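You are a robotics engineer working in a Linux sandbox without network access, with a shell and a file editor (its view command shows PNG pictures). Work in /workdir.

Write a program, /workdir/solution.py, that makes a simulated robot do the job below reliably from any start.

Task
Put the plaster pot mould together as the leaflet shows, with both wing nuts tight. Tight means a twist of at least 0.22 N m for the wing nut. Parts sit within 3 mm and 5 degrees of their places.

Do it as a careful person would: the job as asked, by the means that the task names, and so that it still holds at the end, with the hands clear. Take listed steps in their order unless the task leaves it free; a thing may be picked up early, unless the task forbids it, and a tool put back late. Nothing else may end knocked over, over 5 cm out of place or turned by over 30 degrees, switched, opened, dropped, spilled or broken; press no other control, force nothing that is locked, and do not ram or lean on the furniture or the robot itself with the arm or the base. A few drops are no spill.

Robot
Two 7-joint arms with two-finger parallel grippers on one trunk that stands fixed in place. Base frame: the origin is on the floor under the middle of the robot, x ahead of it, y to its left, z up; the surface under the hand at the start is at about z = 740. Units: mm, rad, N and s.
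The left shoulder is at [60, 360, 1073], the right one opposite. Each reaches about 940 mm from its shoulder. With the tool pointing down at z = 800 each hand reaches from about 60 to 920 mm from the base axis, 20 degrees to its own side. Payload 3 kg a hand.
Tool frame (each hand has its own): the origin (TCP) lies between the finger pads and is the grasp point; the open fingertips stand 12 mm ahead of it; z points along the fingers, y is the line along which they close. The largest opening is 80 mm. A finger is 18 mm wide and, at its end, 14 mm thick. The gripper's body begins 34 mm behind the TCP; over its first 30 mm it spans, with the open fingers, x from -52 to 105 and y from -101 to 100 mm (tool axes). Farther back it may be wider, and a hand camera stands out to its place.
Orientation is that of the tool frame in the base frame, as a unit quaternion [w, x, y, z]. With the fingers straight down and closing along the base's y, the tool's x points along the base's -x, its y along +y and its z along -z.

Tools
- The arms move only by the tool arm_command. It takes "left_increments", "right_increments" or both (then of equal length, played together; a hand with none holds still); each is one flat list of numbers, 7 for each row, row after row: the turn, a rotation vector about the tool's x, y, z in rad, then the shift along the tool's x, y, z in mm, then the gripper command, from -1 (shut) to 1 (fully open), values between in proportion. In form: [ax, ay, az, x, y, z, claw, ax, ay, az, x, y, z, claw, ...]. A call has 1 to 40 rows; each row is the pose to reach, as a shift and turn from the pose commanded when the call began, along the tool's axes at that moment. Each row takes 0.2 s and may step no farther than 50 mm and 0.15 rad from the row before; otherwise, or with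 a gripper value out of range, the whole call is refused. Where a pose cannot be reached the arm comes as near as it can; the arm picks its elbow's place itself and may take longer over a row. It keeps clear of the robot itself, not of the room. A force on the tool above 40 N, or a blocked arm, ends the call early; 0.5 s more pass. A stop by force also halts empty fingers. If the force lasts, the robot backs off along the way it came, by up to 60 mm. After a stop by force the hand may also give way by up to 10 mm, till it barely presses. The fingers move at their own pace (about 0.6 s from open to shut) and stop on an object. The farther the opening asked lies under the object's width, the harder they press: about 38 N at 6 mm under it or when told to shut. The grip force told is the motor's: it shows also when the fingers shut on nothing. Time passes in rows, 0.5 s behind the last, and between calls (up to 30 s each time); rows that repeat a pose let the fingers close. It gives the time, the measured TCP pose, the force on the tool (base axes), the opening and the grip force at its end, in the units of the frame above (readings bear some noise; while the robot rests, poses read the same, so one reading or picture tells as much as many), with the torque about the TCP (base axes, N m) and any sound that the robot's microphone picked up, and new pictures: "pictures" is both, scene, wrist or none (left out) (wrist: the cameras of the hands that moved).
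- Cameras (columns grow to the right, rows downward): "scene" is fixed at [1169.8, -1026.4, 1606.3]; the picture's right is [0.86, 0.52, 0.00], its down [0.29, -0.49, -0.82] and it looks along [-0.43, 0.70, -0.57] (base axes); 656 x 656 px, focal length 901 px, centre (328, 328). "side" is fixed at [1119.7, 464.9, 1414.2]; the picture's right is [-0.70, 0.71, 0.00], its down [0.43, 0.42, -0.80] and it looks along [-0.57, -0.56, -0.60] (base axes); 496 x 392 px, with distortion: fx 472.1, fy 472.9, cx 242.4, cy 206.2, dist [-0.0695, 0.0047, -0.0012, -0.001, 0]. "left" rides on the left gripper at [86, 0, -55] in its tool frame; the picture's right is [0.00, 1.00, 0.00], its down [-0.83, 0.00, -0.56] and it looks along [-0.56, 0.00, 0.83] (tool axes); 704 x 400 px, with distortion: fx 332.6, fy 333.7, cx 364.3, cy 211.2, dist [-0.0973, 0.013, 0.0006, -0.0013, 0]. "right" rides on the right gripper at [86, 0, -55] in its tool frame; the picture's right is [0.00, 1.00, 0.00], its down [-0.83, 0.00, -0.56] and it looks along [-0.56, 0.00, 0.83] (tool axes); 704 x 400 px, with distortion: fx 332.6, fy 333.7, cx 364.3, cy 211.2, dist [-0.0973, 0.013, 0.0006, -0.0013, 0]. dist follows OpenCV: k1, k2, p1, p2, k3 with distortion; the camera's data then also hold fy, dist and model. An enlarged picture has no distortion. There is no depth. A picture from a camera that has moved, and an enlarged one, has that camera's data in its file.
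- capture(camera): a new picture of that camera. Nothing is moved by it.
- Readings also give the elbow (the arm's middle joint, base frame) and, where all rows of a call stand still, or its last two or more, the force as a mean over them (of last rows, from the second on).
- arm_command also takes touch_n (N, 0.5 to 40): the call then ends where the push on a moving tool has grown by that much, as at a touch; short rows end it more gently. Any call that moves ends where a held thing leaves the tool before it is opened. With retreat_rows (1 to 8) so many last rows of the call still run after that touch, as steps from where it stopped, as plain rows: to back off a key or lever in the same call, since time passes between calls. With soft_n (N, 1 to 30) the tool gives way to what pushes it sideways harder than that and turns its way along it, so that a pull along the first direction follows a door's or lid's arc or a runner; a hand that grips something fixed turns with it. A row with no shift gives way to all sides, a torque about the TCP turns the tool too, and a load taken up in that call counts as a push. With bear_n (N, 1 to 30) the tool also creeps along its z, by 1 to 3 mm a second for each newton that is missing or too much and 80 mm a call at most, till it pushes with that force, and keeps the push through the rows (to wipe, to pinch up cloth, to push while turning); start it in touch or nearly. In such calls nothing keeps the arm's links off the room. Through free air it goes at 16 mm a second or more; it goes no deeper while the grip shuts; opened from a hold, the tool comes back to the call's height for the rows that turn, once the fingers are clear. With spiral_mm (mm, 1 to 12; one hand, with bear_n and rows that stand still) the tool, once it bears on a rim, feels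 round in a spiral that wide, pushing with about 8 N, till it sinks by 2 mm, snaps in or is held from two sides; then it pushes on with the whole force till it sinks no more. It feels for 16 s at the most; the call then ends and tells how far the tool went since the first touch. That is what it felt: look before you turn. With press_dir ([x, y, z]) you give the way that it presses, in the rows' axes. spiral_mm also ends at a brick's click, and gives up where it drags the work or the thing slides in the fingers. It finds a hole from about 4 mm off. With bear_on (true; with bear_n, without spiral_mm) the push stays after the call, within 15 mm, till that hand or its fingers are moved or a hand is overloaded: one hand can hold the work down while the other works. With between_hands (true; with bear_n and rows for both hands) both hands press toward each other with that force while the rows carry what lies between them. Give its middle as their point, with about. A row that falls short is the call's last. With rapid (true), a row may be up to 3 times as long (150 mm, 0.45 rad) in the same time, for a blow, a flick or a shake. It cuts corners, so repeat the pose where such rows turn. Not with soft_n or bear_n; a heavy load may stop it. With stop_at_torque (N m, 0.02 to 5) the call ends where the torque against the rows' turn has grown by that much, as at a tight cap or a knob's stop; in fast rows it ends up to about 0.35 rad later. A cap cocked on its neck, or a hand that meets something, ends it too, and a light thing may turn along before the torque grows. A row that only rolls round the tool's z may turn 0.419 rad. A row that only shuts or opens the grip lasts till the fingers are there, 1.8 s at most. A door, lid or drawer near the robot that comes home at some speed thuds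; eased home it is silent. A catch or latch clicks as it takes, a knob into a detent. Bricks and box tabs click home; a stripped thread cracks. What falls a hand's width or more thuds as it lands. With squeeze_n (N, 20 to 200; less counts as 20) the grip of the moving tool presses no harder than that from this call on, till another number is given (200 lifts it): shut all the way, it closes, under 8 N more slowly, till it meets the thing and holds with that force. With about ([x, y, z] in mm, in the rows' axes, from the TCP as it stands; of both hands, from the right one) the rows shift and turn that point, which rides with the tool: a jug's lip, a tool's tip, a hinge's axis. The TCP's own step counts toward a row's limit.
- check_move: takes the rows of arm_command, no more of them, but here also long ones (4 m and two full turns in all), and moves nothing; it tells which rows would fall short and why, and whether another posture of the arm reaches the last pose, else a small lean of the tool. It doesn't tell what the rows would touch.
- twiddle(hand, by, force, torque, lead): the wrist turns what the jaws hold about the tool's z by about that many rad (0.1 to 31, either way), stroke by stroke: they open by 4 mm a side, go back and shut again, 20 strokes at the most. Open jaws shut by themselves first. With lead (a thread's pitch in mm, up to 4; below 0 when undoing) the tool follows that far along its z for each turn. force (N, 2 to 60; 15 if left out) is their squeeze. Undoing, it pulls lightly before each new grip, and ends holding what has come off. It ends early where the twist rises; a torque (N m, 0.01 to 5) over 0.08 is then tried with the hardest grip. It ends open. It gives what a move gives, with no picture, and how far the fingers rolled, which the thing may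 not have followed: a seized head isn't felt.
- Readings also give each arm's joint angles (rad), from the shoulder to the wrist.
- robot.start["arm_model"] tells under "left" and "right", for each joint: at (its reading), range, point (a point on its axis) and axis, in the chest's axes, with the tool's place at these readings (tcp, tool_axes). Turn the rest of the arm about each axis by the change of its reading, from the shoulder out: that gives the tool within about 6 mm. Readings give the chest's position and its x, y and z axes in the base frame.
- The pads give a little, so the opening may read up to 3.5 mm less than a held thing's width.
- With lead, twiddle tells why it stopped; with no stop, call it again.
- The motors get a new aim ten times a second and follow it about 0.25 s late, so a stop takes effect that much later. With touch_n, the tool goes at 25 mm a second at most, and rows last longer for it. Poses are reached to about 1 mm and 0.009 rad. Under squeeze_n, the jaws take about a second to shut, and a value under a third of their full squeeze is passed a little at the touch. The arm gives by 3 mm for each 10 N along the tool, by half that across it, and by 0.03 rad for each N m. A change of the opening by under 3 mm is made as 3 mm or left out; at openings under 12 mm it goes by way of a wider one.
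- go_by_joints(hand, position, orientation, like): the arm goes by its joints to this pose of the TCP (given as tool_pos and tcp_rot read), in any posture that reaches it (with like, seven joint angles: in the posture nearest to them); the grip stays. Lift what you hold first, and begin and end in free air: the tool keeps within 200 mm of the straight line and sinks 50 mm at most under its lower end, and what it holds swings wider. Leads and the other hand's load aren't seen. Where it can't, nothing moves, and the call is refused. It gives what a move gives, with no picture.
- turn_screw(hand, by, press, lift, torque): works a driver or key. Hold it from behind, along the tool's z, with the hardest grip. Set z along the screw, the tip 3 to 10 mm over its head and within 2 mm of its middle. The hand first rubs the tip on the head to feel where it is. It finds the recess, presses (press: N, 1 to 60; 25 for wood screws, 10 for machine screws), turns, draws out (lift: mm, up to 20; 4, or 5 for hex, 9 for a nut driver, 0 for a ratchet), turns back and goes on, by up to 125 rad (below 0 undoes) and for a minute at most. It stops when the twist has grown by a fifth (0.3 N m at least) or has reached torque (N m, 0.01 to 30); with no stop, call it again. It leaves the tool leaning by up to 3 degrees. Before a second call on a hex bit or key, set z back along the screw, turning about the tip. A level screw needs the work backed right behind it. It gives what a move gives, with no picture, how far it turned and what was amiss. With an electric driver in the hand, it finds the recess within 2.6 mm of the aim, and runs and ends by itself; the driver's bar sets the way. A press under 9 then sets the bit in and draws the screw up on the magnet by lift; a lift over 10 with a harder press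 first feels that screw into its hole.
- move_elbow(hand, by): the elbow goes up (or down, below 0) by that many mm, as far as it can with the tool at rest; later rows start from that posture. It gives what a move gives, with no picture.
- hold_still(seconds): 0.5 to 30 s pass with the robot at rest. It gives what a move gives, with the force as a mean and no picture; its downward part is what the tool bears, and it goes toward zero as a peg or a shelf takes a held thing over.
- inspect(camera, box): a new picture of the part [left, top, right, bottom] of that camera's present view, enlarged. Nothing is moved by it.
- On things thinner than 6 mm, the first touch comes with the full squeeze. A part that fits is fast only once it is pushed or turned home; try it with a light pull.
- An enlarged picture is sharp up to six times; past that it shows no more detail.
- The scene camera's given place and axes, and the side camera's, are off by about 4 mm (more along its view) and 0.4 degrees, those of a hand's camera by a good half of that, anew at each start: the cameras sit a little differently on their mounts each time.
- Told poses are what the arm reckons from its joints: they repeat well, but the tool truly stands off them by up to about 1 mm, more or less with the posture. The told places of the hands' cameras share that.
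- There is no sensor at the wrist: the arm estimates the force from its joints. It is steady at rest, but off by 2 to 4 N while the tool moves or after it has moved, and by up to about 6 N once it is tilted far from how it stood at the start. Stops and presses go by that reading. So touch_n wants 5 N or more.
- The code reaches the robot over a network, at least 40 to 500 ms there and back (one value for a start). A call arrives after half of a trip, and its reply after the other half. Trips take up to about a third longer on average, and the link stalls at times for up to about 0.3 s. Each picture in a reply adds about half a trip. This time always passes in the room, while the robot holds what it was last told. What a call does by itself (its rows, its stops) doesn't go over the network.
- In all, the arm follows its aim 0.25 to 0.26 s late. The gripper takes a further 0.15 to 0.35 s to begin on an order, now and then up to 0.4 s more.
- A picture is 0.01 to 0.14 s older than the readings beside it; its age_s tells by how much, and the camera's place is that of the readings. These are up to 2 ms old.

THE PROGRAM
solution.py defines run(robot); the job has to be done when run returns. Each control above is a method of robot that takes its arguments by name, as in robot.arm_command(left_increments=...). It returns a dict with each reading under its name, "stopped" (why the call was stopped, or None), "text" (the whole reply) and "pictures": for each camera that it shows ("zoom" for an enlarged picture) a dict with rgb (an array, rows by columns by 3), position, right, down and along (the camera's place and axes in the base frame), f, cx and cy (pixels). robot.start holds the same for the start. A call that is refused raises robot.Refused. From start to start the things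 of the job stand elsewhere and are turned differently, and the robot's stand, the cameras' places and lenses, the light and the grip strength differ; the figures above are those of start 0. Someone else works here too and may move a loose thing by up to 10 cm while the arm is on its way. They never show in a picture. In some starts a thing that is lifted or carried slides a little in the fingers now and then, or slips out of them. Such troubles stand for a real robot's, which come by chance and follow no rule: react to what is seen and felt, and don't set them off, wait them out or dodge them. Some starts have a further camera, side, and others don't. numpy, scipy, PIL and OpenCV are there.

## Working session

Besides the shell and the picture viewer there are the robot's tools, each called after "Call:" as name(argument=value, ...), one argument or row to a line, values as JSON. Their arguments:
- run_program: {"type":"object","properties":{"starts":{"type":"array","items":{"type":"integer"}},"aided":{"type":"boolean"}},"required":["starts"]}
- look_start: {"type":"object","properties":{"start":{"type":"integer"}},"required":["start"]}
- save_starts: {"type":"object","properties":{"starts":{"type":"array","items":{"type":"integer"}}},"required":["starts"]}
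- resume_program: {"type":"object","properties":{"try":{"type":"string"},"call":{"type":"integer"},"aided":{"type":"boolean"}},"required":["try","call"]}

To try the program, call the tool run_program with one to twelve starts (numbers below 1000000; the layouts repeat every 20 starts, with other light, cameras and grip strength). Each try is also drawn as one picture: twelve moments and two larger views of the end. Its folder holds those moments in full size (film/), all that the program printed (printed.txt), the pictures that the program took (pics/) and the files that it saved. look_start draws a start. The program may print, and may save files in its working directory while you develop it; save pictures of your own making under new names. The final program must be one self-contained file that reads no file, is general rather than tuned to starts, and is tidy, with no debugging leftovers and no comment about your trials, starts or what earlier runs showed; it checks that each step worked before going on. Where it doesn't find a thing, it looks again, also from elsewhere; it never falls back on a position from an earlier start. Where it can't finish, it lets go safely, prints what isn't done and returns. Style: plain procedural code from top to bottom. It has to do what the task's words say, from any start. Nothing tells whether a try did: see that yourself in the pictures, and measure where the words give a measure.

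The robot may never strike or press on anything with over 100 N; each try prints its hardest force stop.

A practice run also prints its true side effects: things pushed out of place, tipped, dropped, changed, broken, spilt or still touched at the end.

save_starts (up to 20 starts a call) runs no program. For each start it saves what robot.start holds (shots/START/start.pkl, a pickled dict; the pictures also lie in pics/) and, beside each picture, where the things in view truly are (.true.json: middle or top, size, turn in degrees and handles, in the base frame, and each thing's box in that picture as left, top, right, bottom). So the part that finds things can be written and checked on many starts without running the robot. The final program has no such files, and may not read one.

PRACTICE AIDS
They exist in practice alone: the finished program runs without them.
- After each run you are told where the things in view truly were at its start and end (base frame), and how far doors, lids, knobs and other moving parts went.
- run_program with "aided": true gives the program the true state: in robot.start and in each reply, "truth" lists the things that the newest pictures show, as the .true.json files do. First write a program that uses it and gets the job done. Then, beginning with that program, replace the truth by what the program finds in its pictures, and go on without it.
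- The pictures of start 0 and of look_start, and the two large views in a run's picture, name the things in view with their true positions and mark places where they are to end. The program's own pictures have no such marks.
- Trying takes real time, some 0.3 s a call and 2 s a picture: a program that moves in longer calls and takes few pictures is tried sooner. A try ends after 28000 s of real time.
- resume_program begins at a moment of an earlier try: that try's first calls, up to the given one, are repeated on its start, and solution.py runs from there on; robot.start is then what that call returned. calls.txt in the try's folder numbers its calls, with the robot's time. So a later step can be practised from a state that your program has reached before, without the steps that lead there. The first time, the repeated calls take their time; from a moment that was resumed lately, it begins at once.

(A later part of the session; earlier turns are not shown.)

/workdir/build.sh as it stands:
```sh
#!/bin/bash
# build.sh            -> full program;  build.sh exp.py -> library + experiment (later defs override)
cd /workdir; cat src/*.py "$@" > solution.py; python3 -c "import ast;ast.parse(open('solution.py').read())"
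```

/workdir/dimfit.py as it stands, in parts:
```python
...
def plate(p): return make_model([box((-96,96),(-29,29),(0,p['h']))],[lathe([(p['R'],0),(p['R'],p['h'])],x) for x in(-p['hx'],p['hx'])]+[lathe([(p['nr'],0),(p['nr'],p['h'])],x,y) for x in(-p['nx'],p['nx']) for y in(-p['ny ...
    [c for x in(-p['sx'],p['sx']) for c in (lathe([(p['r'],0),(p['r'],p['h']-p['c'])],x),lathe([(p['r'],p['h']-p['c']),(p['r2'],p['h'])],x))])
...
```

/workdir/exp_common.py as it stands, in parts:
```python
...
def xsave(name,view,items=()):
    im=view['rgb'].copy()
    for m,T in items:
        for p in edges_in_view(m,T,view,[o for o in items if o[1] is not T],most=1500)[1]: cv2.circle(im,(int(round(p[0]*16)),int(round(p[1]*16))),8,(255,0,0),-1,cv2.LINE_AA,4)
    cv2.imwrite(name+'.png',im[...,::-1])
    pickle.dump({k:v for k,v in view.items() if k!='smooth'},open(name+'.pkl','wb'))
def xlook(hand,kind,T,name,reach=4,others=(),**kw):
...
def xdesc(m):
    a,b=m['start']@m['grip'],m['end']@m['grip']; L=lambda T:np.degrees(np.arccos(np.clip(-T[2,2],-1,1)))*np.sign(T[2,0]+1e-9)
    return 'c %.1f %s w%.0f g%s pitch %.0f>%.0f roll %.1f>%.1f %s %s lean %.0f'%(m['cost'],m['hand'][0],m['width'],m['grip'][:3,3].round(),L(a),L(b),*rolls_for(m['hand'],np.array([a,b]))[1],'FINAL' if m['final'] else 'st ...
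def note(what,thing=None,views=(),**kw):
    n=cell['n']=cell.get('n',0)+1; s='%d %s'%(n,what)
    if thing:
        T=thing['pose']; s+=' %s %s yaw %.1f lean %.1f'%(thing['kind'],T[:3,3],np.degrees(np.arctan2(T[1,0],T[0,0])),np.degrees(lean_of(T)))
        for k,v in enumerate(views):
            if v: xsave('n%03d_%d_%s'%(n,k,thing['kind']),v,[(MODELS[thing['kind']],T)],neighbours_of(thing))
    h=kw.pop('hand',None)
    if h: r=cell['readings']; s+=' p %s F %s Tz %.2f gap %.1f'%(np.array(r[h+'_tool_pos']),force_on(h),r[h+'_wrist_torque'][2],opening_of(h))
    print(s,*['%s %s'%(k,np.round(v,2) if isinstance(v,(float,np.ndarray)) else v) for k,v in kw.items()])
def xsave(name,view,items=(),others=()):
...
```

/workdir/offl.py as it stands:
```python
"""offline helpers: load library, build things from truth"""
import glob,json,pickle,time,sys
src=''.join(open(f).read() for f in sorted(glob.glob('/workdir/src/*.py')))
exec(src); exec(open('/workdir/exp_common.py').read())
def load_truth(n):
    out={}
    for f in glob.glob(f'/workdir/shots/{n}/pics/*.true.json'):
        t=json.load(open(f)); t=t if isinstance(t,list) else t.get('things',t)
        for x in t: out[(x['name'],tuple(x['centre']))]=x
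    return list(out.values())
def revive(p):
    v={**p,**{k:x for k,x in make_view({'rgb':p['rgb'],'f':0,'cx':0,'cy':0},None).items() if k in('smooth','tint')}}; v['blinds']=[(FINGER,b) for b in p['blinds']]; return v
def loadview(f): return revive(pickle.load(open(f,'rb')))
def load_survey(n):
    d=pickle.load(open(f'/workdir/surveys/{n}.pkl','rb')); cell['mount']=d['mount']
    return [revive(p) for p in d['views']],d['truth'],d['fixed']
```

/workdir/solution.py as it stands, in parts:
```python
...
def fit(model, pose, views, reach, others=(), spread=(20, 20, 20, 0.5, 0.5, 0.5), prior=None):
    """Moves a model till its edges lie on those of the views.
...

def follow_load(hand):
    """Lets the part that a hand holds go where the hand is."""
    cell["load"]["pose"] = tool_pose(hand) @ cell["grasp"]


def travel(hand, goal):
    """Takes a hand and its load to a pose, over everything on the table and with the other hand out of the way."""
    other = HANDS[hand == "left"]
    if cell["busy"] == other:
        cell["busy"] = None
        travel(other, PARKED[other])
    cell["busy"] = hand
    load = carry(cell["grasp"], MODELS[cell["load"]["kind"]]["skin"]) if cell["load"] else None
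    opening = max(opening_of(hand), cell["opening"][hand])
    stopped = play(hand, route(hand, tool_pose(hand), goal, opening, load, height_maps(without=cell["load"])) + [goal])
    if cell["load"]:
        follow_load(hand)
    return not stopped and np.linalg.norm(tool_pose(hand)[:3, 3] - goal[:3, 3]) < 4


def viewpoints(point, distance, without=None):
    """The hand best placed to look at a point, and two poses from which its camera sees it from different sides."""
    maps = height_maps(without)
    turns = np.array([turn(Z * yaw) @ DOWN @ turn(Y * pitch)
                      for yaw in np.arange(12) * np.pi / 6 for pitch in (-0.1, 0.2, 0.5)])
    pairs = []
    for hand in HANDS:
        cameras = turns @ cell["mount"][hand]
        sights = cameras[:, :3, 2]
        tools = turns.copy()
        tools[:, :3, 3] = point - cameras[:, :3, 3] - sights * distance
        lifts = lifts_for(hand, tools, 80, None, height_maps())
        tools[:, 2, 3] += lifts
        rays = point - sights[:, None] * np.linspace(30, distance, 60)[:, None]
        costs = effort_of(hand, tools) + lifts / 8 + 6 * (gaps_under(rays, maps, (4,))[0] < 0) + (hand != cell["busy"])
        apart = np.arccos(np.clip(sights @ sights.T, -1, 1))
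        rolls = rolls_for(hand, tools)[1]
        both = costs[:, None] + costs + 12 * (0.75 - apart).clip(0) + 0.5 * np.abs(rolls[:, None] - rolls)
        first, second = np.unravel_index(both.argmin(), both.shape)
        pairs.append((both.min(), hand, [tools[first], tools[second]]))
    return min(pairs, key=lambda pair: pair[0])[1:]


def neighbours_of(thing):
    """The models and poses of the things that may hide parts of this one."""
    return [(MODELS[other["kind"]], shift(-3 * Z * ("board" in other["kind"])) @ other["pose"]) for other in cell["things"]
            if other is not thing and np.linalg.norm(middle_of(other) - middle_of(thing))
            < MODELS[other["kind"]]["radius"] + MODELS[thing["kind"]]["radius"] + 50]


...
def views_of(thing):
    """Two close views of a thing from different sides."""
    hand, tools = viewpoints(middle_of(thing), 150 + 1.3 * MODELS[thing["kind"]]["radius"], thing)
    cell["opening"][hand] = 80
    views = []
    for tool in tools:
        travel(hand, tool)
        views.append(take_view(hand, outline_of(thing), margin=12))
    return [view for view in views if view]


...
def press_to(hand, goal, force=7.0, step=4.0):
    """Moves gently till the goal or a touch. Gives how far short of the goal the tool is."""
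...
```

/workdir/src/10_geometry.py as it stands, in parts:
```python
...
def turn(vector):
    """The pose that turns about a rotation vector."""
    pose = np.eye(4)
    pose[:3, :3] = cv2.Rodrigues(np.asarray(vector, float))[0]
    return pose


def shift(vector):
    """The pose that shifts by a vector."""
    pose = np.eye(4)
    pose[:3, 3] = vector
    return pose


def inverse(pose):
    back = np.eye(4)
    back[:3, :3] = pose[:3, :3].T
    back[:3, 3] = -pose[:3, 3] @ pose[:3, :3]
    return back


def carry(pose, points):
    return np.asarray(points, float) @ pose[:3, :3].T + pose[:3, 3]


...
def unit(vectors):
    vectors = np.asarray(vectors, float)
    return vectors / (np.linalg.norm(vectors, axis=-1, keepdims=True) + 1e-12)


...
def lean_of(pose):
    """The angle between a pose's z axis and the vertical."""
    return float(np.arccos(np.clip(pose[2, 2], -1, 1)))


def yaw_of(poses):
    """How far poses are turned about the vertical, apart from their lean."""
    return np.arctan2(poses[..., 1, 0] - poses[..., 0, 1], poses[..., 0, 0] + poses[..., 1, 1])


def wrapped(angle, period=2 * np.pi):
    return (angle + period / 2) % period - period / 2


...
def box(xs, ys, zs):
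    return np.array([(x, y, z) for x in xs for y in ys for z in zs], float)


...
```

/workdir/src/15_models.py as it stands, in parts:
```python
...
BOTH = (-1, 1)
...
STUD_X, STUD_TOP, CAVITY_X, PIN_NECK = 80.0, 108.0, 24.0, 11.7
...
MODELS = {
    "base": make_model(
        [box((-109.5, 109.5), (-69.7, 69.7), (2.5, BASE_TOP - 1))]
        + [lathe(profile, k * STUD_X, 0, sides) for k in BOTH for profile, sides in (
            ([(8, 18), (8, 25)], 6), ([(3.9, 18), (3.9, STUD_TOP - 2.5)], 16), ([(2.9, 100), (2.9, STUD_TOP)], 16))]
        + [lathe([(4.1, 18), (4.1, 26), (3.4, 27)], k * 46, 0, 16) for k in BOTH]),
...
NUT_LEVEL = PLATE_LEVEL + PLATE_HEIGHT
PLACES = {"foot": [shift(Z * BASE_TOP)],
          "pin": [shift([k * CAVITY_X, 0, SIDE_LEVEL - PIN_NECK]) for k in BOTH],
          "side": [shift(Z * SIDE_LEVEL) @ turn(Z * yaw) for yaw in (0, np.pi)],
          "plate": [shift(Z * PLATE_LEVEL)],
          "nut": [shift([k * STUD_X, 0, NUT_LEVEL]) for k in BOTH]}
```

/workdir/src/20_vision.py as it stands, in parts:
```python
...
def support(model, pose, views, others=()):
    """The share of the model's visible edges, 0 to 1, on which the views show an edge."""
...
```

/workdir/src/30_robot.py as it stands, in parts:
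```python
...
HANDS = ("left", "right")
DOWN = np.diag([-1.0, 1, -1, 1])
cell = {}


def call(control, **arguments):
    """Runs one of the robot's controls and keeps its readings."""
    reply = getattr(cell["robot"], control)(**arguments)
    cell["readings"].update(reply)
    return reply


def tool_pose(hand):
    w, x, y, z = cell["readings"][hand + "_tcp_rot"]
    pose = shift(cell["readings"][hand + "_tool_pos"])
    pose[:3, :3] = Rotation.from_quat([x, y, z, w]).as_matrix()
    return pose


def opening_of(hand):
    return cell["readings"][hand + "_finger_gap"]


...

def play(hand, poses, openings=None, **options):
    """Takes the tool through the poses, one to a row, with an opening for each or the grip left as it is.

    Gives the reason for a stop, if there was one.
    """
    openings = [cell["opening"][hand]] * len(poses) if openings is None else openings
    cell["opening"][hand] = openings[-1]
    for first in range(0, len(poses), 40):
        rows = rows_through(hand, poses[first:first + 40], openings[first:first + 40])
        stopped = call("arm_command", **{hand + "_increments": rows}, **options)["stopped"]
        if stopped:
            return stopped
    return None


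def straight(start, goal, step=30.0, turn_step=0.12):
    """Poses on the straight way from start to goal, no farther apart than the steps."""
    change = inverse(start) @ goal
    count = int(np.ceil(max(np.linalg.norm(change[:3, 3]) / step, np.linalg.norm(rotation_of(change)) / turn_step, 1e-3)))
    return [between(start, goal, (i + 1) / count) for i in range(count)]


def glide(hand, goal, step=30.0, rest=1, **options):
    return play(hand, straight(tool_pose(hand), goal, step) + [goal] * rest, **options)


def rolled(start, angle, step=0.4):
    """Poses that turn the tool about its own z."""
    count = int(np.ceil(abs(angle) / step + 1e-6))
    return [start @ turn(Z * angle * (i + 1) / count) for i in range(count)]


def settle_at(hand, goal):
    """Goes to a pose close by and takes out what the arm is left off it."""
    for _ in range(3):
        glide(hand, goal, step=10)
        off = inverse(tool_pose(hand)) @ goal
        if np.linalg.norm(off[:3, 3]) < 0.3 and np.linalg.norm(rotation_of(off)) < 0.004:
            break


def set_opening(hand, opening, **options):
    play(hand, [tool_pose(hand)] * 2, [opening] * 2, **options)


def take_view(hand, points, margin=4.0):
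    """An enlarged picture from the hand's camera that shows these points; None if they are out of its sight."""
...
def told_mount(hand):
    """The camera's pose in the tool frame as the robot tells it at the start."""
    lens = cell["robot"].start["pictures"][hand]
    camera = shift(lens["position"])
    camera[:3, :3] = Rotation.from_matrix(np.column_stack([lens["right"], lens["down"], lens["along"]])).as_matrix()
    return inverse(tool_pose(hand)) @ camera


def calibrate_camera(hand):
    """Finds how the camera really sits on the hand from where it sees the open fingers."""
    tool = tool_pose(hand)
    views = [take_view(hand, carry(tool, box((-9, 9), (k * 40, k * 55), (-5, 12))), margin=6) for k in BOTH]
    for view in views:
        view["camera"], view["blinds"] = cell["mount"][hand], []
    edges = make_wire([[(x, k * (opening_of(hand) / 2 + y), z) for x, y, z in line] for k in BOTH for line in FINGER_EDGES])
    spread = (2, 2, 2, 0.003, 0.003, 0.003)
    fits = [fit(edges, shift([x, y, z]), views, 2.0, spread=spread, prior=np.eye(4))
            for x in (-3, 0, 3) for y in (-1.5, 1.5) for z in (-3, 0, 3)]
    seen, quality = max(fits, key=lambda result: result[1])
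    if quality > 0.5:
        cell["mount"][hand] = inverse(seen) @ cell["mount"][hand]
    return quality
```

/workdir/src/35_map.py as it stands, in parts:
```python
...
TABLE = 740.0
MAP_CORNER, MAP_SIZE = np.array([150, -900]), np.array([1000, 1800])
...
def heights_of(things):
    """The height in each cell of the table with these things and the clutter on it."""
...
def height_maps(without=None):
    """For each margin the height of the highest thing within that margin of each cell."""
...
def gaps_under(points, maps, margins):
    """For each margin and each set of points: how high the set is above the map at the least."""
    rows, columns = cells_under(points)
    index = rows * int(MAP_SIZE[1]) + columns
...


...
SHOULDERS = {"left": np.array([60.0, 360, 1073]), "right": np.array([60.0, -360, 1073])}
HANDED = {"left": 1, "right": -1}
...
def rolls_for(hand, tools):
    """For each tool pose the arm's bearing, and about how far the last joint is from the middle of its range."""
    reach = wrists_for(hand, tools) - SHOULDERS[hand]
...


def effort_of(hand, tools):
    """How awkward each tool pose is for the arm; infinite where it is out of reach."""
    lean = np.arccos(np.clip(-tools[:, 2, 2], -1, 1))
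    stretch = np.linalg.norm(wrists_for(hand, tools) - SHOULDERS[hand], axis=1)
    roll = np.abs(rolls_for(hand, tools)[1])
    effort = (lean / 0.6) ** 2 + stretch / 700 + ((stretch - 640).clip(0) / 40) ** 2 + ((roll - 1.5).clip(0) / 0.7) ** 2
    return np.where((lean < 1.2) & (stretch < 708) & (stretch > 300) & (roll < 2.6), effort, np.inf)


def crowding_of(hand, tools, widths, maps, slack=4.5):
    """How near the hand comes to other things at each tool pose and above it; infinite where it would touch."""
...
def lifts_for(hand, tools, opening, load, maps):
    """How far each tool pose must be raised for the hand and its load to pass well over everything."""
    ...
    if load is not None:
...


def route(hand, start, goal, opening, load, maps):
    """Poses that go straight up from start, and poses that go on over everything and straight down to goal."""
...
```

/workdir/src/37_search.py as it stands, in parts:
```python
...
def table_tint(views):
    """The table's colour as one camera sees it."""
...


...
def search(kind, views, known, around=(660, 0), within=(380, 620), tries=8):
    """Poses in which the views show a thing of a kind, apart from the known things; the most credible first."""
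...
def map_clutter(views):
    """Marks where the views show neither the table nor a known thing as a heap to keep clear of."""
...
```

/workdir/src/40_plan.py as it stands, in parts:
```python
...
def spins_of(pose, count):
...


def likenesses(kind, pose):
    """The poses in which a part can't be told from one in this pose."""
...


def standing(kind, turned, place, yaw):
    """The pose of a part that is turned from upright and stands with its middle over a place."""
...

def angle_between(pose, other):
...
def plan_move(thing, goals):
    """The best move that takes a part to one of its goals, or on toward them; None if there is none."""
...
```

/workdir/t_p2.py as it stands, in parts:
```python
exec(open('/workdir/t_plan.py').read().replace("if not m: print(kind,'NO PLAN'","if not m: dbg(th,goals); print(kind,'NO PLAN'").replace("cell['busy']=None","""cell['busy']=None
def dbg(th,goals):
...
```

```bash
cd /workdir; python3 - <<'E'
p='src/30_robot.py'; s=open(p).read()
s=s.replace('''cell = {}

''','''cell = {}


class Setback(Exception):
    """A step didn't go as planned; it can be tried again after a fresh look."""


class Unfinished(Exception):
    """The job can't be finished."""

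''',1)
s=s.replace('''        if stopped:
            return stopped
    return None
''','''        if cell["load"]:
            follow_load(hand)
        if stopped:
            return stopped
    return None
''')
s=s.replace('''def play(hand''','''def follow_load(hand):
    """Lets the part that a hand holds go where the hand is, as long as the fingers still feel it."""
    load = cell["load"]
    load["pose"] = tool_pose(hand) @ cell["grasp"]
    if opening_of(hand) < cell["move"]["width"] - 6:
        cell["load"] = None
        load["pose"] = standing(load["kind"], 0 * X, [*middle_of(load)[:2], TABLE], 0)
        raise Setback(f"the {load['kind']} slipped out of the fingers")


def play(hand''')
s=s.replace('''def set_opening(hand, opening, **options):
    play(hand, [tool_pose(hand)] * 2, [opening] * 2, **options)
''','''def press_to(hand, goal, force=7.0, step=3.0):
    """Moves gently till the goal or a touch. Gives how far short of the goal the tool is."""
    for _ in range(5):
        before = tool_pose(hand)
        stopped = glide(hand, goal, step, touch_n=force)
        if not stopped or np.linalg.norm(tool_pose(hand)[:3, 3] - before[:3, 3]) < 1.0:
            break
    return np.linalg.norm(tool_pose(hand)[:3, 3] - goal[:3, 3])


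def set_opening(hand, opening):
    play(hand, [tool_pose(hand)] * 2, [opening] * 2)
''')
s=s.replace('''        glide(hand, goal, step=10)
''','''        if glide(hand, goal, step=12):
            raise Setback("the hand met something on its way")
''')
open(p,'w').write(s)
E
cat > src/50_moves.py <<'E'


# ---------------------------------------------------------------- moving and looking

PARKED = {hand: shift([470, HANDED[hand] * 500, 1090]) @ DOWN for hand in HANDS}
SEEN = 0.3
LOOSE, STANDING = (5, 5, 3, 0.15, 0.15, 0.15), (8, 8, 0.7, 0.003, 0.003, 0.1)


def make_way(hand):
    """Parks the other hand, if that is the one at work."""
    if cell["busy"] not in (hand, None):
        travel(cell["busy"], PARKED[cell["busy"]], 80)
        cell["busy"] = None


def travel(hand, goal, opening=None):
    """Takes a hand and its load to a pose, over everything on the table; the fingers open only once they are clear."""
    make_way(hand)
    cell["busy"] = hand
    before = cell["opening"][hand]
    opening = before if opening is None else opening
    load = carry(cell["grasp"], MODELS[cell["load"]["kind"]]["skin"]) if cell["load"] else None
    rise, onward = route(hand, tool_pose(hand), goal, max(opening, opening_of(hand)), load, height_maps(cell["load"]))
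    stopped = play(hand, rise + onward, [before] * len(rise) + [opening] * len(onward))
    if stopped or np.linalg.norm(tool_pose(hand)[:3, 3] - goal[:3, 3]) > 8:
        note("travel", hand=hand, goal=goal[:3, 3], stopped=stopped)
        raise Setback(f"the {hand} hand didn't get where it was sent")


def viewpoints(point, distance, without=None):
    """The hand best placed to look at a point, and two poses from which its camera sees it from different sides."""
    maps, all_maps = height_maps(without), height_maps()
    turns = np.array([turn(Z * yaw) @ DOWN @ turn(Y * pitch)
                      for yaw in np.arange(12) * np.pi / 6 for pitch in (-0.1, 0.2, 0.5)])
    pairs = []
    for hand in HANDS:
        cameras = turns @ cell["mount"][hand]
        sights = cameras[:, :3, 2]
        tools = turns.copy()
        tools[:, :3, 3] = point - cameras[:, :3, 3] - sights * distance
        lifts = lifts_for(hand, tools, 80, None, all_maps)
        tools[:, 2, 3] += lifts
        rays = point - sights[:, None] * np.linspace(30, distance, 60)[:, None]
        costs = effort_of(hand, tools) + lifts / 8 + 6 * (gaps_under(rays, maps, (4,))[0] < 0) + (hand != cell["busy"])
        apart = np.arccos(np.clip(sights @ sights.T, -1, 1))
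        rolls = rolls_for(hand, tools)[1]
        both = costs[:, None] + costs + 12 * (0.75 - apart).clip(0) + 0.5 * np.abs(rolls[:, None] - rolls)
        first, second = np.unravel_index(both.argmin(), both.shape)
        pairs.append((both.min(), hand, [tools[first], tools[second]]))
    cost, hand, tools = min(pairs, key=lambda pair: pair[0])
    return hand, tools if np.isfinite(cost) else []


def middle_of(thing):
    return carry(thing["pose"], MODELS[thing["kind"]]["centre"])


def outline_of(thing):
    return carry(thing["pose"], MODELS[thing["kind"]]["corners"])


def neighbours_of(thing, things=None):
    """The models and poses of the things that may hide parts of this one."""
    return [(MODELS[other["kind"]], shift(-3 * Z * ("board" in other["kind"])) @ other["pose"])
            for other in (cell["things"] if things is None else things)
            if other is not thing and np.linalg.norm(middle_of(other) - middle_of(thing))
            < MODELS[other["kind"]]["radius"] + MODELS[thing["kind"]]["radius"] + 50]


def views_of(thing):
    """Two close views of a thing from different sides."""
    hand, tools = viewpoints(middle_of(thing), 150 + 1.3 * MODELS[thing["kind"]]["radius"], thing)
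    views = []
    for tool in tools:
        travel(hand, tool, 80)
        views.append(take_view(hand, outline_of(thing), margin=14))
    return [view for view in views if view]


def put_at(thing, pose):
    """Notes a thing's pose; if it belongs to the mould, the rest of the mould goes with it."""
    thing["pose"] = pose
    if "place" in thing:
        for member in cell["things"]:
            if "place" in member:
                member["pose"] = pose @ inverse(thing["place"]) @ member["place"]


def refit(thing, views, reach, spread, guesses=()):
    """Fits a thing to the views, from where it is thought to be and from the guesses. Tells whether they show it."""
    views = [view for view in views if view]
    fits = [fit(MODELS[thing["kind"]], pose, views, reach, neighbours_of(thing), spread)
            for pose in (thing["pose"], *guesses)]
    pose, quality = max(fits, key=lambda result: result[1])
    before = thing["pose"]
    if quality > SEEN:
        put_at(thing, pose)
    note("refit", thing, views, q=quality, by=pose[:3, 3] - before[:3, 3], all=np.array([f[1] for f in fits]))
    return quality > SEEN
E
cat > src/55_survey.py <<'E'


# ---------------------------------------------------------------- finding things

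SURVEY_ROWS = ((490, 0.44), (660, 0.35), (720, -0.05))
TILE = box((-0.72, 0.72), (-0.57, 0.24), (1,)) * 400
CREDIBLE = 0.7


def survey_poses(hand, sideways):
    """Tool poses high above the hand's half of the table, in the order of a round trip."""
    return [shift([x, HANDED[hand] * y, 1060]) @ DOWN @ turn(Y * pitch)
            for y, rows in zip(sideways, (SURVEY_ROWS, SURVEY_ROWS[::-1])) for x, pitch in rows]


def tiles_from(hand, sideways):
    """Wide views of strips of the table that lie so far to the hand's side."""
    views = []
    for tool in survey_poses(hand, sideways):
        travel(hand, tool, 80)
        views.append(take_view(hand, carry(tool_pose(hand) @ cell["mount"][hand], TILE), margin=0))
    return views


def survey():
    """Calibrates the hand cameras and maps everything on the table."""
    views = []
    for hand in HANDS:
        for tool in survey_poses(hand, (420, 140))[1:]:
            travel(hand, tool, 80)
            if calibrate_camera(hand):
                break
        tiles = tiles_from(hand, (420, 140))
        cell["tint"][hand] = table_tint(tiles)
        views += tiles
    cell["clutter"][:] = TABLE
    for kinds in (("rail board", "block board", "base", "plate", "leaflet", "foot", "side", "side"),
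                  ("pin", "pin", "nut", "nut")):
        for kind in kinds:
            merit, pose = search(kind, views, cell["things"], tries=8 if kind in PLACES else 4)[0]
            if kind not in PLACES:
                pose[2, 3] = TABLE
            if kind in PLACES or kind == "base" or merit > CREDIBLE:
                cell["things"].append({"kind": kind, "pose": pose})
            note("survey", cell["things"][-1], merit=merit)
        map_clutter(views)
    cell["base"] = things_of("base")[0]
    cell["base"]["place"] = np.eye(4)


def things_of(kind):
    return [thing for thing in cell["things"] if thing["kind"] == kind]


def apart_from(thing):
    """The things that neither are this one nor go with it."""
    return [other for other in cell["things"] if other is not thing and not ("place" in thing and "place" in other)]


def look_closely(thing):
    """Measures a thing's pose from two sides. Tells whether it is there."""
    kind, model, views = thing["kind"], MODELS[thing["kind"]], views_of(thing)
    if kind == "base":
        pose, merit = fit(model, thing["pose"], views, 8, neighbours_of(thing), STANDING)[0], np.inf
    elif views:
        merit, pose = search(kind, views, apart_from(thing), middle_of(thing)[:2], (16, 16), tries=6)[0]
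    shown = len(views) == 2 and min(support(model, pose, [view], neighbours_of(thing)) for view in views)
    note("close", dict(thing, pose=pose), views, merit=merit, shown=shown)
    if shown < (0.42 if kind == "base" else SEEN) or merit < CREDIBLE:
        return False
    if kind in PLACES:
        gap = gaps_under(carry(pose, model["skin"]), {0: heights_of(apart_from(thing))}, (0,))[0]
        pose = shift(-Z * gap * (abs(gap) < 2.5)) @ pose
    put_at(thing, pose)
    return True


def lookouts(thing):
    """Sets of wide views, first of the strip where a thing last was, then twice of the whole table."""
    y = np.clip(middle_of(thing)[1], -450, 450)
    yield tiles_from(HANDS[int(y < 0)], (abs(y),)), (660, y), (380, 200)
    for sideways in ((420, 140), (290, 20)):
        yield [view for hand in HANDS for view in tiles_from(hand, sideways)], (660, 0), (380, 620)


def locate(thing):
    """Measures where a thing is; if it isn't where it was, looks for it from elsewhere."""
    if look_closely(thing):
        return
    for views, around, within in lookouts(thing):
        tried = []
        for merit, pose in search(thing["kind"], views, apart_from(thing), around, within):
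            note("candidate", dict(thing, pose=pose), merit=merit)
            if merit > CREDIBLE and len(tried) < 2 and all(np.linalg.norm(pose[:3, 3] - place) > 25 for place in tried):
                tried.append(pose[:3, 3])
                put_at(thing, pose)
                if look_closely(thing):
                    return
    raise Unfinished(f"the {thing['kind']} is nowhere to be seen")
E
cat > src/58_handling.py <<'E'


# ---------------------------------------------------------------- taking and placing

# How each kind comes to its place: two offsets from it at which the hand looks, and one from which it feels its way.
APPROACHES = {"foot": [(0, 0, 100), (0, 0, 14), (0, 0, 10)], "pin": [(0, 0, 85), (0, 0, 18), (0, 0, 14)],
              "side": [(0, 4, 75), (0, 4, 14), (0, 0.7, 7)], "plate": [(0, 60, 45), (0, 0, 30), (0, 0, 23)],
              "nut": [(0, 0, 35), (0, 0, 8), (0, 0, 3)]}


def way_out(tool):
    """The direction nearest to straight up in which the fingers slide off what is between them."""
    return unit(Z - tool[:3, 1] * tool[2, 1])


def widest_opening(hand, tool, width, thing):
    """The opening, as generous as the things around allow, with which to come down on a part."""
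    maps = height_maps(without=thing)
    slacks = [slack for slack in (10, 7, 4.5) if width + 2 * slack <= 80]
    crowding = [crowding_of(hand, tool[None], np.array([width]), maps, slack)[0] for slack in slacks]
    return width + 2 * slacks[int(np.argmin(crowding)) if np.isfinite(crowding[-1]) else -1]


def draw_off(hand, opening):
    """Opens the fingers so far and draws them off what they held."""
    cell["load"], tool = None, tool_pose(hand)
    set_opening(hand, opening)
    glide(hand, shift(way_out(tool) * 30) @ tool, step=8, rest=0)


def let_go(hand):
    draw_off(hand, widest_opening(hand, tool_pose(hand), cell["move"]["width"], cell["load"]))


def take(part, move):
    """Grips a part as the move says and lifts it."""
    hand, width = move["hand"], move["width"]
    part["pose"] = min(likenesses(part["kind"], part["pose"]), key=lambda pose: angle_between(pose, move["start"]))
    tool = move["start"] @ move["grip"]
    grip, opening = inverse(part["pose"]) @ tool, widest_opening(hand, tool, width, part)
    travel(hand, shift(way_out(tool) * 45) @ tool, opening)
    view = take_view(hand, outline_of(part), margin=8)
    height = part["pose"][2, 3]
    if view and not refit(part, [view], 3, (1, 1, 0.3, 0.005, 0.005, 0.02)):
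        raise Setback(f"the {part['kind']} is no longer where it was")
    tool = shift(Z * (height - part["pose"][2, 3])) @ part["pose"] @ grip
    settle_at(hand, shift(way_out(tool) * 30) @ tool)
    short = press_to(hand, tool, step=4)
    if short < 2.5:
        set_opening(hand, 0)
    note("gripped", hand=hand, short=short, width=width)
    if short >= 2.5 or abs(opening_of(hand) - width + 1.5) > 3.5:
        draw_off(hand, opening)
        raise Setback(f"the fingers missed the {part['kind']}")
    cell.update(load=part, move=move, grasp=inverse(tool_pose(hand)) @ part["pose"])
    glide(hand, shift(Z * 20) @ tool_pose(hand), step=7, rest=0)


def tool_for(pose):
    """Where the tool must be for the held part to have this pose."""
    return pose @ inverse(cell["grasp"])


def measure_load(hand, also=()):
    """Sees how the part lies in the hand. Gives the view, which also shows these points."""
    part, tool = cell["load"], tool_pose(hand)
    view = take_view(hand, np.vstack([outline_of(part), *also]), margin=8)
    guesses = [tool @ turn(Y * pivot) @ inverse(cell["move"]["grip"]) for pivot in (-0.25, 0, 0.25)]
    if not refit(part, [view], 4, (2, 2, 2, 0.05, 0.05, 0.05), guesses):
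        raise Setback(f"the {part['kind']} isn't to be seen in the fingers")
    cell["grasp"] = inverse(tool) @ part["pose"]
    return view


def set_down(hand, pose):
    """Stands the held part on the table in this pose."""
    travel(hand, tool_for(shift(Z * 25) @ pose))
    try:
        measure_load(hand)
    except Setback as setback:
        print(f"Setting down by touch: {setback}.")
    settle_at(hand, tool_for(shift(Z * 8) @ pose))
    short = press_to(hand, tool_for(shift(-Z * 3) @ pose), force=6, step=2)
    note("down", cell["load"], hand=hand, short=short)
    let_go(hand)


def bed_of(kind):
    """The member of the mould that a part of this kind must meet exactly."""
    return things_of("foot")[0] if kind in ("pin", "side") else cell["base"]


def bring_over(hand, place, offset, first=False):
    """Brings the held part to an offset from its place, and sees part and mould in one picture."""
    kind = cell["load"]["kind"]
    (travel if first else settle_at)(hand, tool_for(cell["base"]["pose"] @ place @ shift(offset)))
    view = measure_load(hand, [carry(cell["base"]["pose"] @ place, box((-25, 25), (-25, 25), (-8, 0)))])
    if not refit(bed_of(kind), [view], 2.5, (1.5, 1.5, 0.5, 0.003, 0.003, 0.01)) and first:
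        raise Setback("the mould is no longer where it was")


def seat(hand, place):
    """Lowers the held part into its place on the base, feeling for the way in if it catches."""
    part = cell["load"]
    far, near, last = APPROACHES[part["kind"]]
    bring_over(hand, place, far, first=True)
    for attempt in range(3):
        bring_over(hand, place, near)
        pose = cell["base"]["pose"] @ place
        settle_at(hand, tool_for(pose @ shift(last)))
        press_to(hand, tool_for(shift(-Z * 2.5) @ pose), step=2.5)
        note("touch", hand=hand, off=part["pose"][:3, 3] - pose[:3, 3])
        if attempt and part["pose"][2, 3] - pose[2, 3] > 1.7 and part["kind"] != "nut":
            play(hand, [tool_pose(hand)] * 2, bear_n=8, spiral_mm=3, press_dir=[float(n) for n in -tool_pose(hand)[2, :3]])
            note("spiral", hand=hand, off=part["pose"][:3, 3] - pose[:3, 3])
        if part["pose"][2, 3] - pose[2, 3] < 1.7:
            return
        glide(hand, shift(Z * (near[2] + pose[2, 3] - part["pose"][2, 3])) @ tool_pose(hand), step=5)
    raise Setback(f"the {part['kind']} doesn't go into its place")


def misplacement(part, place):
    """How far a part is from a place on the base, as a share of what is still right."""
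    there = cell["base"]["pose"] @ place
    apart = np.linalg.norm(middle_of(part) - carry(there, MODELS[part["kind"]]["centre"]))
    turned = lean_of(part["pose"]) if part["kind"] == "pin" else angle_between(part["pose"], there)
    return max(apart / 2.2, turned / 0.07)


def sits_right(part, place):
    """Looks whether a part that was let go sits in its place; if so, it belongs to the mould from now on."""
    views = views_of(part)
    shown = refit(part, views, 3, (2, 2, 2, 0.03, 0.03, 0.03))
    if part["kind"] != "plate":
        refit(bed_of(part["kind"]), views, 2, (1, 1, 0.5, 0.003, 0.003, 0.01))
    note("sits", part, off=(inverse(cell["base"]["pose"] @ place) @ part["pose"])[:3, 3], share=misplacement(part, place))
    if shown and misplacement(part, place) < 1:
        part.update(place=place, pose=cell["base"]["pose"] @ place)
    return "place" in part
E
cat > src/60_nuts.py <<'E'


# ---------------------------------------------------------------- the wing nuts

PITCH, THREAD_START, NUT_GRIP, WINGS_FREE, TIGHT = 1.25, 7.5, 14.8, 56.0, 0.45


def height_of(nut):
    """How high a nut on its stud is above the plate."""
    return nut["place"][2, 3] - NUT_LEVEL


def note_on_stud(nut, pose):
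    """Takes a nut's height and turn from a pose, and the rest from its stud."""
    seen = inverse(cell["base"]["pose"]) @ pose
    nut["place"] = shift([np.sign(seen[0, 3]) * STUD_X, 0, seen[2, 3]]) @ turn(Z * yaw_of(seen))
    nut["pose"] = cell["base"]["pose"] @ nut["place"]


def see_nut(hand, nut):
    """Measures the height and the turn of a nut on its stud, and where the mould now stands."""
    view = take_view(hand, carry(nut["pose"], box((-24, 24), (-24, 24), (-5, 22))))
    fits = [fit(MODELS["nut"], nut["pose"] @ turn(Z * lag), [view], 2.5, spread=(0.7, 0.7, 2, 0.01, 0.01, 0.15))
            for lag in (-0.25, 0, 0.25, 0.5, 0.75)]
    pose, quality = max(fits, key=lambda result: result[1])
    note("nut", dict(nut, pose=pose), [view], q=quality, high=(inverse(cell["base"]["pose"]) @ pose)[2, 3] - NUT_LEVEL,
         off=pose[:2, 3] - nut["pose"][:2, 3], lag=wrapped(yaw_of(pose) - yaw_of(nut["pose"])))
    if quality < 0.4 or np.linalg.norm(pose[:2, 3] - nut["pose"][:2, 3]) > 2.5:
        raise Setback("a wing nut isn't to be seen on its stud")
    note_on_stud(nut, pose)


def room_to_turn(hand, tools):
    """About how far the wrist can turn a nut on from each of these tool poses."""
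    return HANDED[hand] * rolls_for(hand, np.array(tools))[1] + 2.5


def stroke_start(hand, nut):
    """The tool pose across the nut's boss from which the wrist has room for half a turn."""
    tools = [shift(nut["pose"][:3, 3] + Z * (NUT_GRIP - min(height_of(nut), 0))) @ turn(Z * yaw) @ DOWN
             for yaw in yaw_of(nut["pose"]) + np.array([0, np.pi])]
    return tools[np.abs(room_to_turn(hand, tools) - 3.6).argmin()]


def regrip(hand, nut):
    """Lets go of a nut, turns back round it and grips it for the next stroke."""
    here, start = tool_pose(hand), stroke_start(hand, nut)
    back = np.subtract(*room_to_turn(hand, [here, start]))
    way = [here, *straight(here, start @ turn(-Z * back)), *rolled(start @ turn(-Z * back), back), start]
    if play(hand, way + [start] * 2, [WINGS_FREE] * len(way) + [0] * 2) or not 13.5 < opening_of(hand) < 21:
        note("regrip", hand=hand)
        raise Setback("the fingers missed the wing nut")
    return start


def stroke(hand, nut, most, step, **options):
    """Grips a nut anew and turns it on by so much at most. Gives how far the hand turned and why it stopped."""
    start = regrip(hand, nut)
    angle = min(most, room_to_turn(hand, [start])[0])
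    stopped = play(hand, rolled(start, angle, step), **options)
    turned = angle / 2 + wrapped(yaw_of(start @ DOWN) - yaw_of(tool_pose(hand) @ DOWN) - angle / 2)
    note_on_stud(nut, shift(-Z * PITCH * turned / (2 * np.pi)) @ nut["pose"] @ turn(-Z * turned))
    note("stroke", hand=hand, turned=turned, high=height_of(nut), s=stopped and stopped[-40:])
    return turned, stopped


def start_thread(hand, nut):
    """Gives the held nut, which touches the tip of its stud, its first turn under a light push."""
    here, top = tool_pose(hand), nut["pose"][2, 3]
    angle = min(room_to_turn(hand, [here])[0], 4.7)
    stopped = play(hand, rolled(here, angle, 0.2), bear_n=4)
    note("thread", nut, hand=hand, sank=top - nut["pose"][2, 3], angle=angle, s=stopped)
    measure_load(hand)
    stud = cell["base"]["pose"] @ cell["move"]["place"]
    if stopped or np.linalg.norm(nut["pose"][:2, 3] - stud[:2, 3]) > 2.5 or nut["pose"][2, 3] > stud[2, 3] + 0.7:
        raise Setback("the thread didn't take")
    cell["load"] = None
    note_on_stud(nut, nut["pose"])
    nut["hand"] = hand


def run_down(nut, leave=0.5):
    """Turns a nut down its stud till it is so high above the plate, and sees that it follows."""
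    hand, stalls = nut["hand"], 0
    while height_of(nut) > leave + 0.15:
        before = height_of(nut)
        for _ in range(1 if before > 6 else 3):
            left = (height_of(nut) - leave) / PITCH * 2 * np.pi
            if left > 0.5 and stroke(hand, nut, min(left, np.pi), 0.4, **({"bear_n": 4} if before > 6 or stalls else {}))[1]:
                raise Setback("a wing nut jams on its stud")
        expected = height_of(nut)
        see_nut(hand, nut)
        stalls = stalls + 1 if height_of(nut) - expected > max(0.45, 0.6 * (before - expected)) else 0
        if stalls > 2:
            raise Setback("a wing nut doesn't run down its stud")


def reach_nut(nut):
    """Brings the open fingers down round a nut on its stud."""
    hand = nut["hand"]
    travel(hand, shift(Z * 28) @ stroke_start(hand, nut), WINGS_FREE)
    see_nut(hand, nut)
    settle_at(hand, shift(Z * 22) @ stroke_start(hand, nut))
    if press_to(hand, stroke_start(hand, nut), step=5) > 2.5:
        raise Setback("the fingers don't get round the wing nut")


def twist_on(hand):
    return cell["readings"][hand + "_wrist_torque"][2]


def tighten(nut):
    """Turns a nut on till it resists firmly. Gives how far it turned."""
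    hand, total = nut["hand"], 0.0
    reach_nut(nut)
    for _ in range(8):
        before = yaw_of(nut["pose"])
        turned, stopped = stroke(hand, nut, 1.55, 0.04, stop_at_torque=TIGHT)
        trace = [twist_on(hand)]
        for _ in range(3):
            call("hold_still", seconds=0.5)
            trace.append(twist_on(hand))
        see_nut(hand, nut)
        total += wrapped(before - yaw_of(nut["pose"]), np.pi + 1)
        note("tighten", hand=hand, total=total, trace=np.array(trace))
        if stopped:
            draw_off(hand, WINGS_FREE)
            return total
    raise Setback("a wing nut turns without getting tight")
E
cat > src/90_main.py <<'E'


# ---------------------------------------------------------------- the job

NUT_REACH = 775.0


def draw_base_near():
    """Slides the base along its length by its near stud, if the far one is at the end of both arms' reach."""
    base = cell["base"]
    studs = sorted((carry(base["pose"], [k * STUD_X, 0, STUD_TOP - 14]) for k in BOTH), key=lambda stud: stud[0])
    maps, way = height_maps(without=base), unit(studs[0] - studs[1])
    rim = carry(base["pose"], MODELS["base"]["skin"])
    pulls = [pull for pull in range(0, 43, 3) if not pull or gaps_under(rim + pull * way, maps, (7,))[0] > -1]
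    pull = min(pulls, key=lambda pull: max(NUT_REACH, min(np.linalg.norm((studs[1] + pull * way - shoulder)[:2])
                                                          for shoulder in SHOULDERS.values())))
    if pull < 9:
        return
    tools = np.array([shift(studs[0]) @ turn(Z * (yaw_of(base["pose"]) + k * QUARTER)) @ DOWN for k in range(4)])
    costs = np.array([effort_of(hand, tools) + crowding_of(hand, tools, np.full(4, 8), maps, 12)
                      + crowding_of(hand, shift(pull * way) @ tools, np.full(4, 8), maps, 12) for hand in HANDS])
    side, best = np.unravel_index(costs.argmin(), costs.shape)
    hand, tool = HANDS[side], tools[best]
    travel(hand, shift(Z * 45) @ tool, 32)
    if press_to(hand, tool, step=5) < 2.5:
        set_opening(hand, 0)
        note("stud", hand=hand, pull=pull)
        if opening_of(hand) > 4:
            start = tool_pose(hand)
            glide(hand, shift(pull * way) @ start, step=4, touch_n=25)
            put_at(base, tool_pose(hand) @ inverse(start) @ base["pose"])
    draw_off(hand, 32)
    locate(base)


def free_goals(kind):
    """The places on the base that still lack a part of this kind, in each turn in which it may sit there."""
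    taken = [carry(part["place"], MODELS[kind]["centre"])[:2] for part in things_of(kind) if "place" in part]
    free = [place for place in PLACES[kind]
            if all(np.linalg.norm(carry(place, MODELS[kind]["centre"])[:2] - spot) > 10 for spot in taken)]
    if kind == "nut":
        return [like for place in free for like in spins_of(shift(Z * THREAD_START) @ place, 24)]
    return [like for place in free for like in likenesses(kind, place)]


def recover():
    """After a setback: puts a part that is still held back where it came from, and measures the mould anew."""
    hand = cell["busy"]
    if cell["load"]:
        glide(hand, shift(Z * 15) @ tool_pose(hand), step=3, touch_n=15)
        set_down(hand, cell["move"]["start"])
    locate(cell["base"])


def persist(step, *arguments):
    """Does a step, again and again with a recovery after each setback, till it tells that it is done."""
    troubled = False
    for _ in range(10):
        try:
            checkpoint(step, arguments)
            if troubled:
                recover()
                troubled = False
            if step(*arguments):
                return
        except (Setback, cell["robot"].Refused) as setback:
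            print(f"Trying again: {setback}.")
            troubled = True
    raise Unfinished("it went wrong too often")


def advance(part):
    """Moves a part once, to its place or on toward it. Tells whether it now is in its place."""
    locate(part)
    places = free_goals(part["kind"])
    there = min(places, key=lambda place: misplacement(part, place))
    if part["kind"] != "nut" and misplacement(part, there) < 1.5 and sits_right(part, there):
        return True
    move = plan_move(part, [cell["base"]["pose"] @ place for place in places])
    if not move:
        raise Setback(f"there is no way to grip the {part['kind']}")
    note("plan " + xdesc(move))
    hand, move["place"] = move["hand"], inverse(cell["base"]["pose"]) @ move["end"]
    take(part, move)
    if not move["final"]:
        set_down(hand, move["end"])
        return False
    if part["kind"] == "nut":
        spins = spins_of(move["place"], 24)
        tools = [tool_for(cell["base"]["pose"] @ place) for place in spins]
        move["place"] = spins[np.abs(room_to_turn(hand, tools) - 4.7).argmin()]
    seat(hand, move["place"])
    if part["kind"] == "nut":
        start_thread(hand, part)
        return True
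    let_go(hand)
    return sits_right(part, move["place"])


def screw_on(nut):
    """Puts a nut on a stud and runs it down to just above the plate. Tells whether it is there."""
    if "place" in nut:
        try:
            reach_nut(nut)
        except Setback:
            del nut["place"]
            raise
    elif not advance(nut):
        return False
    try:
        run_down(nut)
    finally:
        draw_off(nut["hand"], WINGS_FREE)
    return True


def tighten_both():
    """Tightens the nuts in turn till the one that was tightened before the other turns no further."""
    nuts = things_of("nut")[::-1]
    for turn_number in range(8):
        turned = tighten(nuts[turn_number % 2])
        locate(cell["base"])
        if turn_number > 1 and turned < 0.2:
            return True
    return False


def retire():
    """Lets go of whatever is held where it can't fall, and takes the hand away."""
    hand = cell["busy"]
    for step in (lambda: cell["load"] and set_down(hand, cell["move"]["start"]),
                 lambda: cell["load"] and let_go(hand),
                 lambda: hand and travel(hand, PARKED[hand], 80)):
        try:
            step()
        except (Setback, cell["robot"].Refused) as setback:
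            print(f"While clearing the hands: {setback}.")


def run(robot):
    cell.update(robot=robot, readings=dict(robot.start), opening={hand: 80 for hand in HANDS}, busy="right", load=None,
                things=[], grips={}, tint={}, clutter=np.full(MAP_SIZE, 1015, np.float32))
    cell["mount"] = {hand: told_mount(hand) for hand in HANDS}
    left = ["base", *(kind for kind in PLACES for _ in PLACES[kind]), "tightening"]
    try:
        survey()
        locate(cell["base"])
        draw_base_near()
        left.remove("base")
        for kind in PLACES:
            for part in things_of(kind):
                persist(screw_on if kind == "nut" else advance, part)
                left.remove(kind)
        persist(tighten_both)
        print("The mould is put together and both wing nuts are tight.")
    except (Unfinished, Setback, robot.Refused) as trouble:
        print(f"Stopped, because {trouble}. Not done: {', '.join(left)}.")
    retire()
E
python3 - <<'E'
p='/workdir/src/30_robot.py'; s=open(p).read()
s=s.replace('''    return quality
''','''    note("calibrate", q=quality)
    return quality > 0.5
''').replace('''from where it sees the open fingers."""''','''from where it sees the open fingers. Tells whether it could."""''')
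open(p,'w').write(s)
p='/workdir/exp_common.py'; s=open(p).read()
s=s.replace("return 'c %.1f %s w%.0f","return '%s w%.0f").replace("%(m['cost'],m['hand'][0]","%(m['hand'][0]")
s=s.replace("s='%d %s'%(n,what)","s='%d t%.0f %s'%(n,cell['readings'].get('t',0),what)")
s=s.replace("    print(s,*['%s %s'%(k,np.round(v,2) if isinstance(v,(float,np.ndarray)) else v) for k,v in kw.items()])","    s=' '.join(' '.join([s,*['%s %s'%(k,np.round(v,2) if isinstance(v,(float,np.floating,np.ndarray)) else v) for k,v in kw.items()]]).split()); open('log.txt','a').write(s+'\\n')")
s=s.replace("cv2.imwrite(name+'.png',im[...,::-1])\n    pickle.dump({**{k:v","cv2.imwrite(name+'.jpg',im[...,::-1])\n    pickle.dump({**{k:v")
s+='''
_call=call
def call(control,**a):
    cell['calls']=cell.get('calls',0)+1
    return _call(control,**a)
_print=print
def print(*a,**k):
    _print(*a,**k)
    if 'robot' in cell: open('log.txt','a').write('>>> '+' '.join(map(str,a))+'\\n')
def checkpoint(step,args):
    if cell['load']: return
    r=cell['robot'].hold_still(seconds=0.5) if 0 else None
    st={k:v for k,v in cell.items() if k not in('robot','readings','grips','clutter','things','base')}
    st['things']=[{k:v for k,v in t.items() if k not in('mapped','cells','tops')} for t in cell['things']]; st['clutter']=cell['clutter'].astype(np.float16)
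    st['lens']={h:{k:v for k,v in cell['robot'].start['pictures'][h].items()} for h in HANDS}
    note('checkpoint %s'%step.__name__,calls=cell['calls']); pickle.dump(st,open('state%03d.pkl'%cell['n'],'wb'))
'''
open(p,'w').write(s)
p='/workdir/t_plan.py'; s=open(p).read(); s=s.replace("d[6:]","d"); open(p,'w').write(s)
E
sed -i 's/^    if k not in PLACES.*//' t_det.py
export OMP_NUM_THREADS=1; (timeout 560 python3 t_plan.py 0 2 6 10 14 > tmp/a.txt 2>&1 & timeout 560 python3 t_plan.py 3 5 7 13 19 > tmp/b.txt 2>&1; wait); cat tmp/a.txt tmp/b.txt | sed 's/  */ /g'
```

```text
== start 0
pin 4.6s l w12 g[11. 0. 26.] pitch -23>67 roll 0.2>2.4 FINAL [662. -79. 770.] lean 0
side 1.4s l w46 g[33. 24. 23.] pitch 46>-45 roll 2.5>-0.3 stop [820. 270. 798.] lean 90
side 0.5s l w29 g[ 3. 14. 37.] pitch 52>-38 roll -1.6>1.4 FINAL [638. -77. 782.] lean 0
== start 2
pin 3.4s l w12 g[-13. 0. 21.] pitch -3>0 roll 0.9>-1.4 stop [508. 423. 746.] lean 90
pin 0.7s l w12 g[ 9. 0. 30.] pitch 45>-45 roll -1.1>1.0 FINAL [655. 175. 770.] lean 0
nut 1.5s r w43 g[ 0. 10. 24.] pitch 44>-35 roll -1.7>-0.7 stop [ 450. -203. 743.] lean 17
nut 0.4s r w19 g[ 0. 0. 15.] pitch 0>-0 roll 1.2>1.4 FINAL [554. 151. 847.] lean 0
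nut 1.6s r w43 g[ 0. 12. 17.] pitch -9>58 roll -0.6>-1.7 stop [614. -30. 755.] lean 32
nut 0.4s l w19 g[ 0. 0. 15.] pitch 0>-0 roll -0.2>1.3 FINAL [710. 188. 848.] lean 0
== start 6
nut 1.0s r w43 g[ 0. 9. 19.] pitch -22>43 roll 1.2>-1.4 stop [444. 50. 745.] lean 32
nut 0.4s l w19 g[ 0. 0. 15.] pitch 0>-0 roll -0.1>1.3 FINAL [727. 152. 848.] lean 0
== start 10
== start 14
nut 1.0s r w43 g[ 0. 9. 19.] pitch -22>43 roll 0.8>-1.4 stop [ 475. -277. 745.] lean 32
nut 0.4s r w19 g[ 0. 0. 15.] pitch 0>0 roll -0.1>1.3 FINAL [567. -17. 848.] lean 0
== start 3
pin 0.8s l w12 g[10. 0. 28.] pitch 37>-52 roll 2.1>-0.2 FINAL [664. 39. 770.] lean 0
nut 5.1s r w43 g[ 0. 11. 22.] pitch 29>-36 roll 2.1>0.9 stop [445. -93. 745.] lean 32
nut 0.4s l w19 g[ 0. 0. 15.] pitch 0>0 roll 0.6>-1.0 FINAL [717. 58. 848.] lean 0
== start 5
nut 0.5s r w43 g[ 0. 0. 23.] pitch -1>0 roll -0.2>-0.6 stop [ 500. -270. 740.] lean 0
nut 0.4s r w19 g[ 0. 0. 15.] pitch 0>0 roll 1.0>1.4 FINAL [714. 10. 847.] lean 0
== start 7
nut 1.9s r w43 g[ 0. 10. 24.] pitch 44>-35 roll -1.6>1.1 stop [447. 8. 743.] lean 17
nut 0.4s l w19 g[ 0. 0. 15.] pitch 0>0 roll 0.5>0.8 FINAL [742. 57. 847.] lean 0
== start 13
nut NO PLAN [458.76 320.1 746.18] 40.84358787917842
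== start 19
```

```bash
cd /workdir; python3 - <<'E'
p='/workdir/src/35_map.py'; s=open(p).read()
old=s[s.index("    effort = (lean / 0.6)"):s.index("    return np.where((lean < 1.2)")]
s=s.replace(old,'''    strains = [lean / 0.6, (lean - 0.85) / 0.15, (stretch - 640) / 40, (roll - 1.5) / 0.7]
    effort = stretch / 700 + np.square(np.clip(strains, 0, None)).sum(0)
''')
open(p,'w').write(s)
p='/workdir/src/55_survey.py'; s=open(p).read()
old=s[s.index('    if kind == "base":\n        pose, merit'):s.index('    note("close"')]
s=s.replace(old,'''    if len(views) < 2:
        return False
    if kind == "base":
        pose, merit = fit(model, thing["pose"], views, 8, neighbours_of(thing), STANDING)[0], np.inf
    else:
        merit, pose = search(kind, views, apart_from(thing), middle_of(thing)[:2], (16, 16), tries=6)[0]
    shown = min(support(model, pose, [view], neighbours_of(thing)) for view in views)
''')
open(p,'w').write(s)
E
./build.sh exp_common.py; python3 -m pyflakes solution.py 2>/dev/null | head
```

```text
(no output)
```

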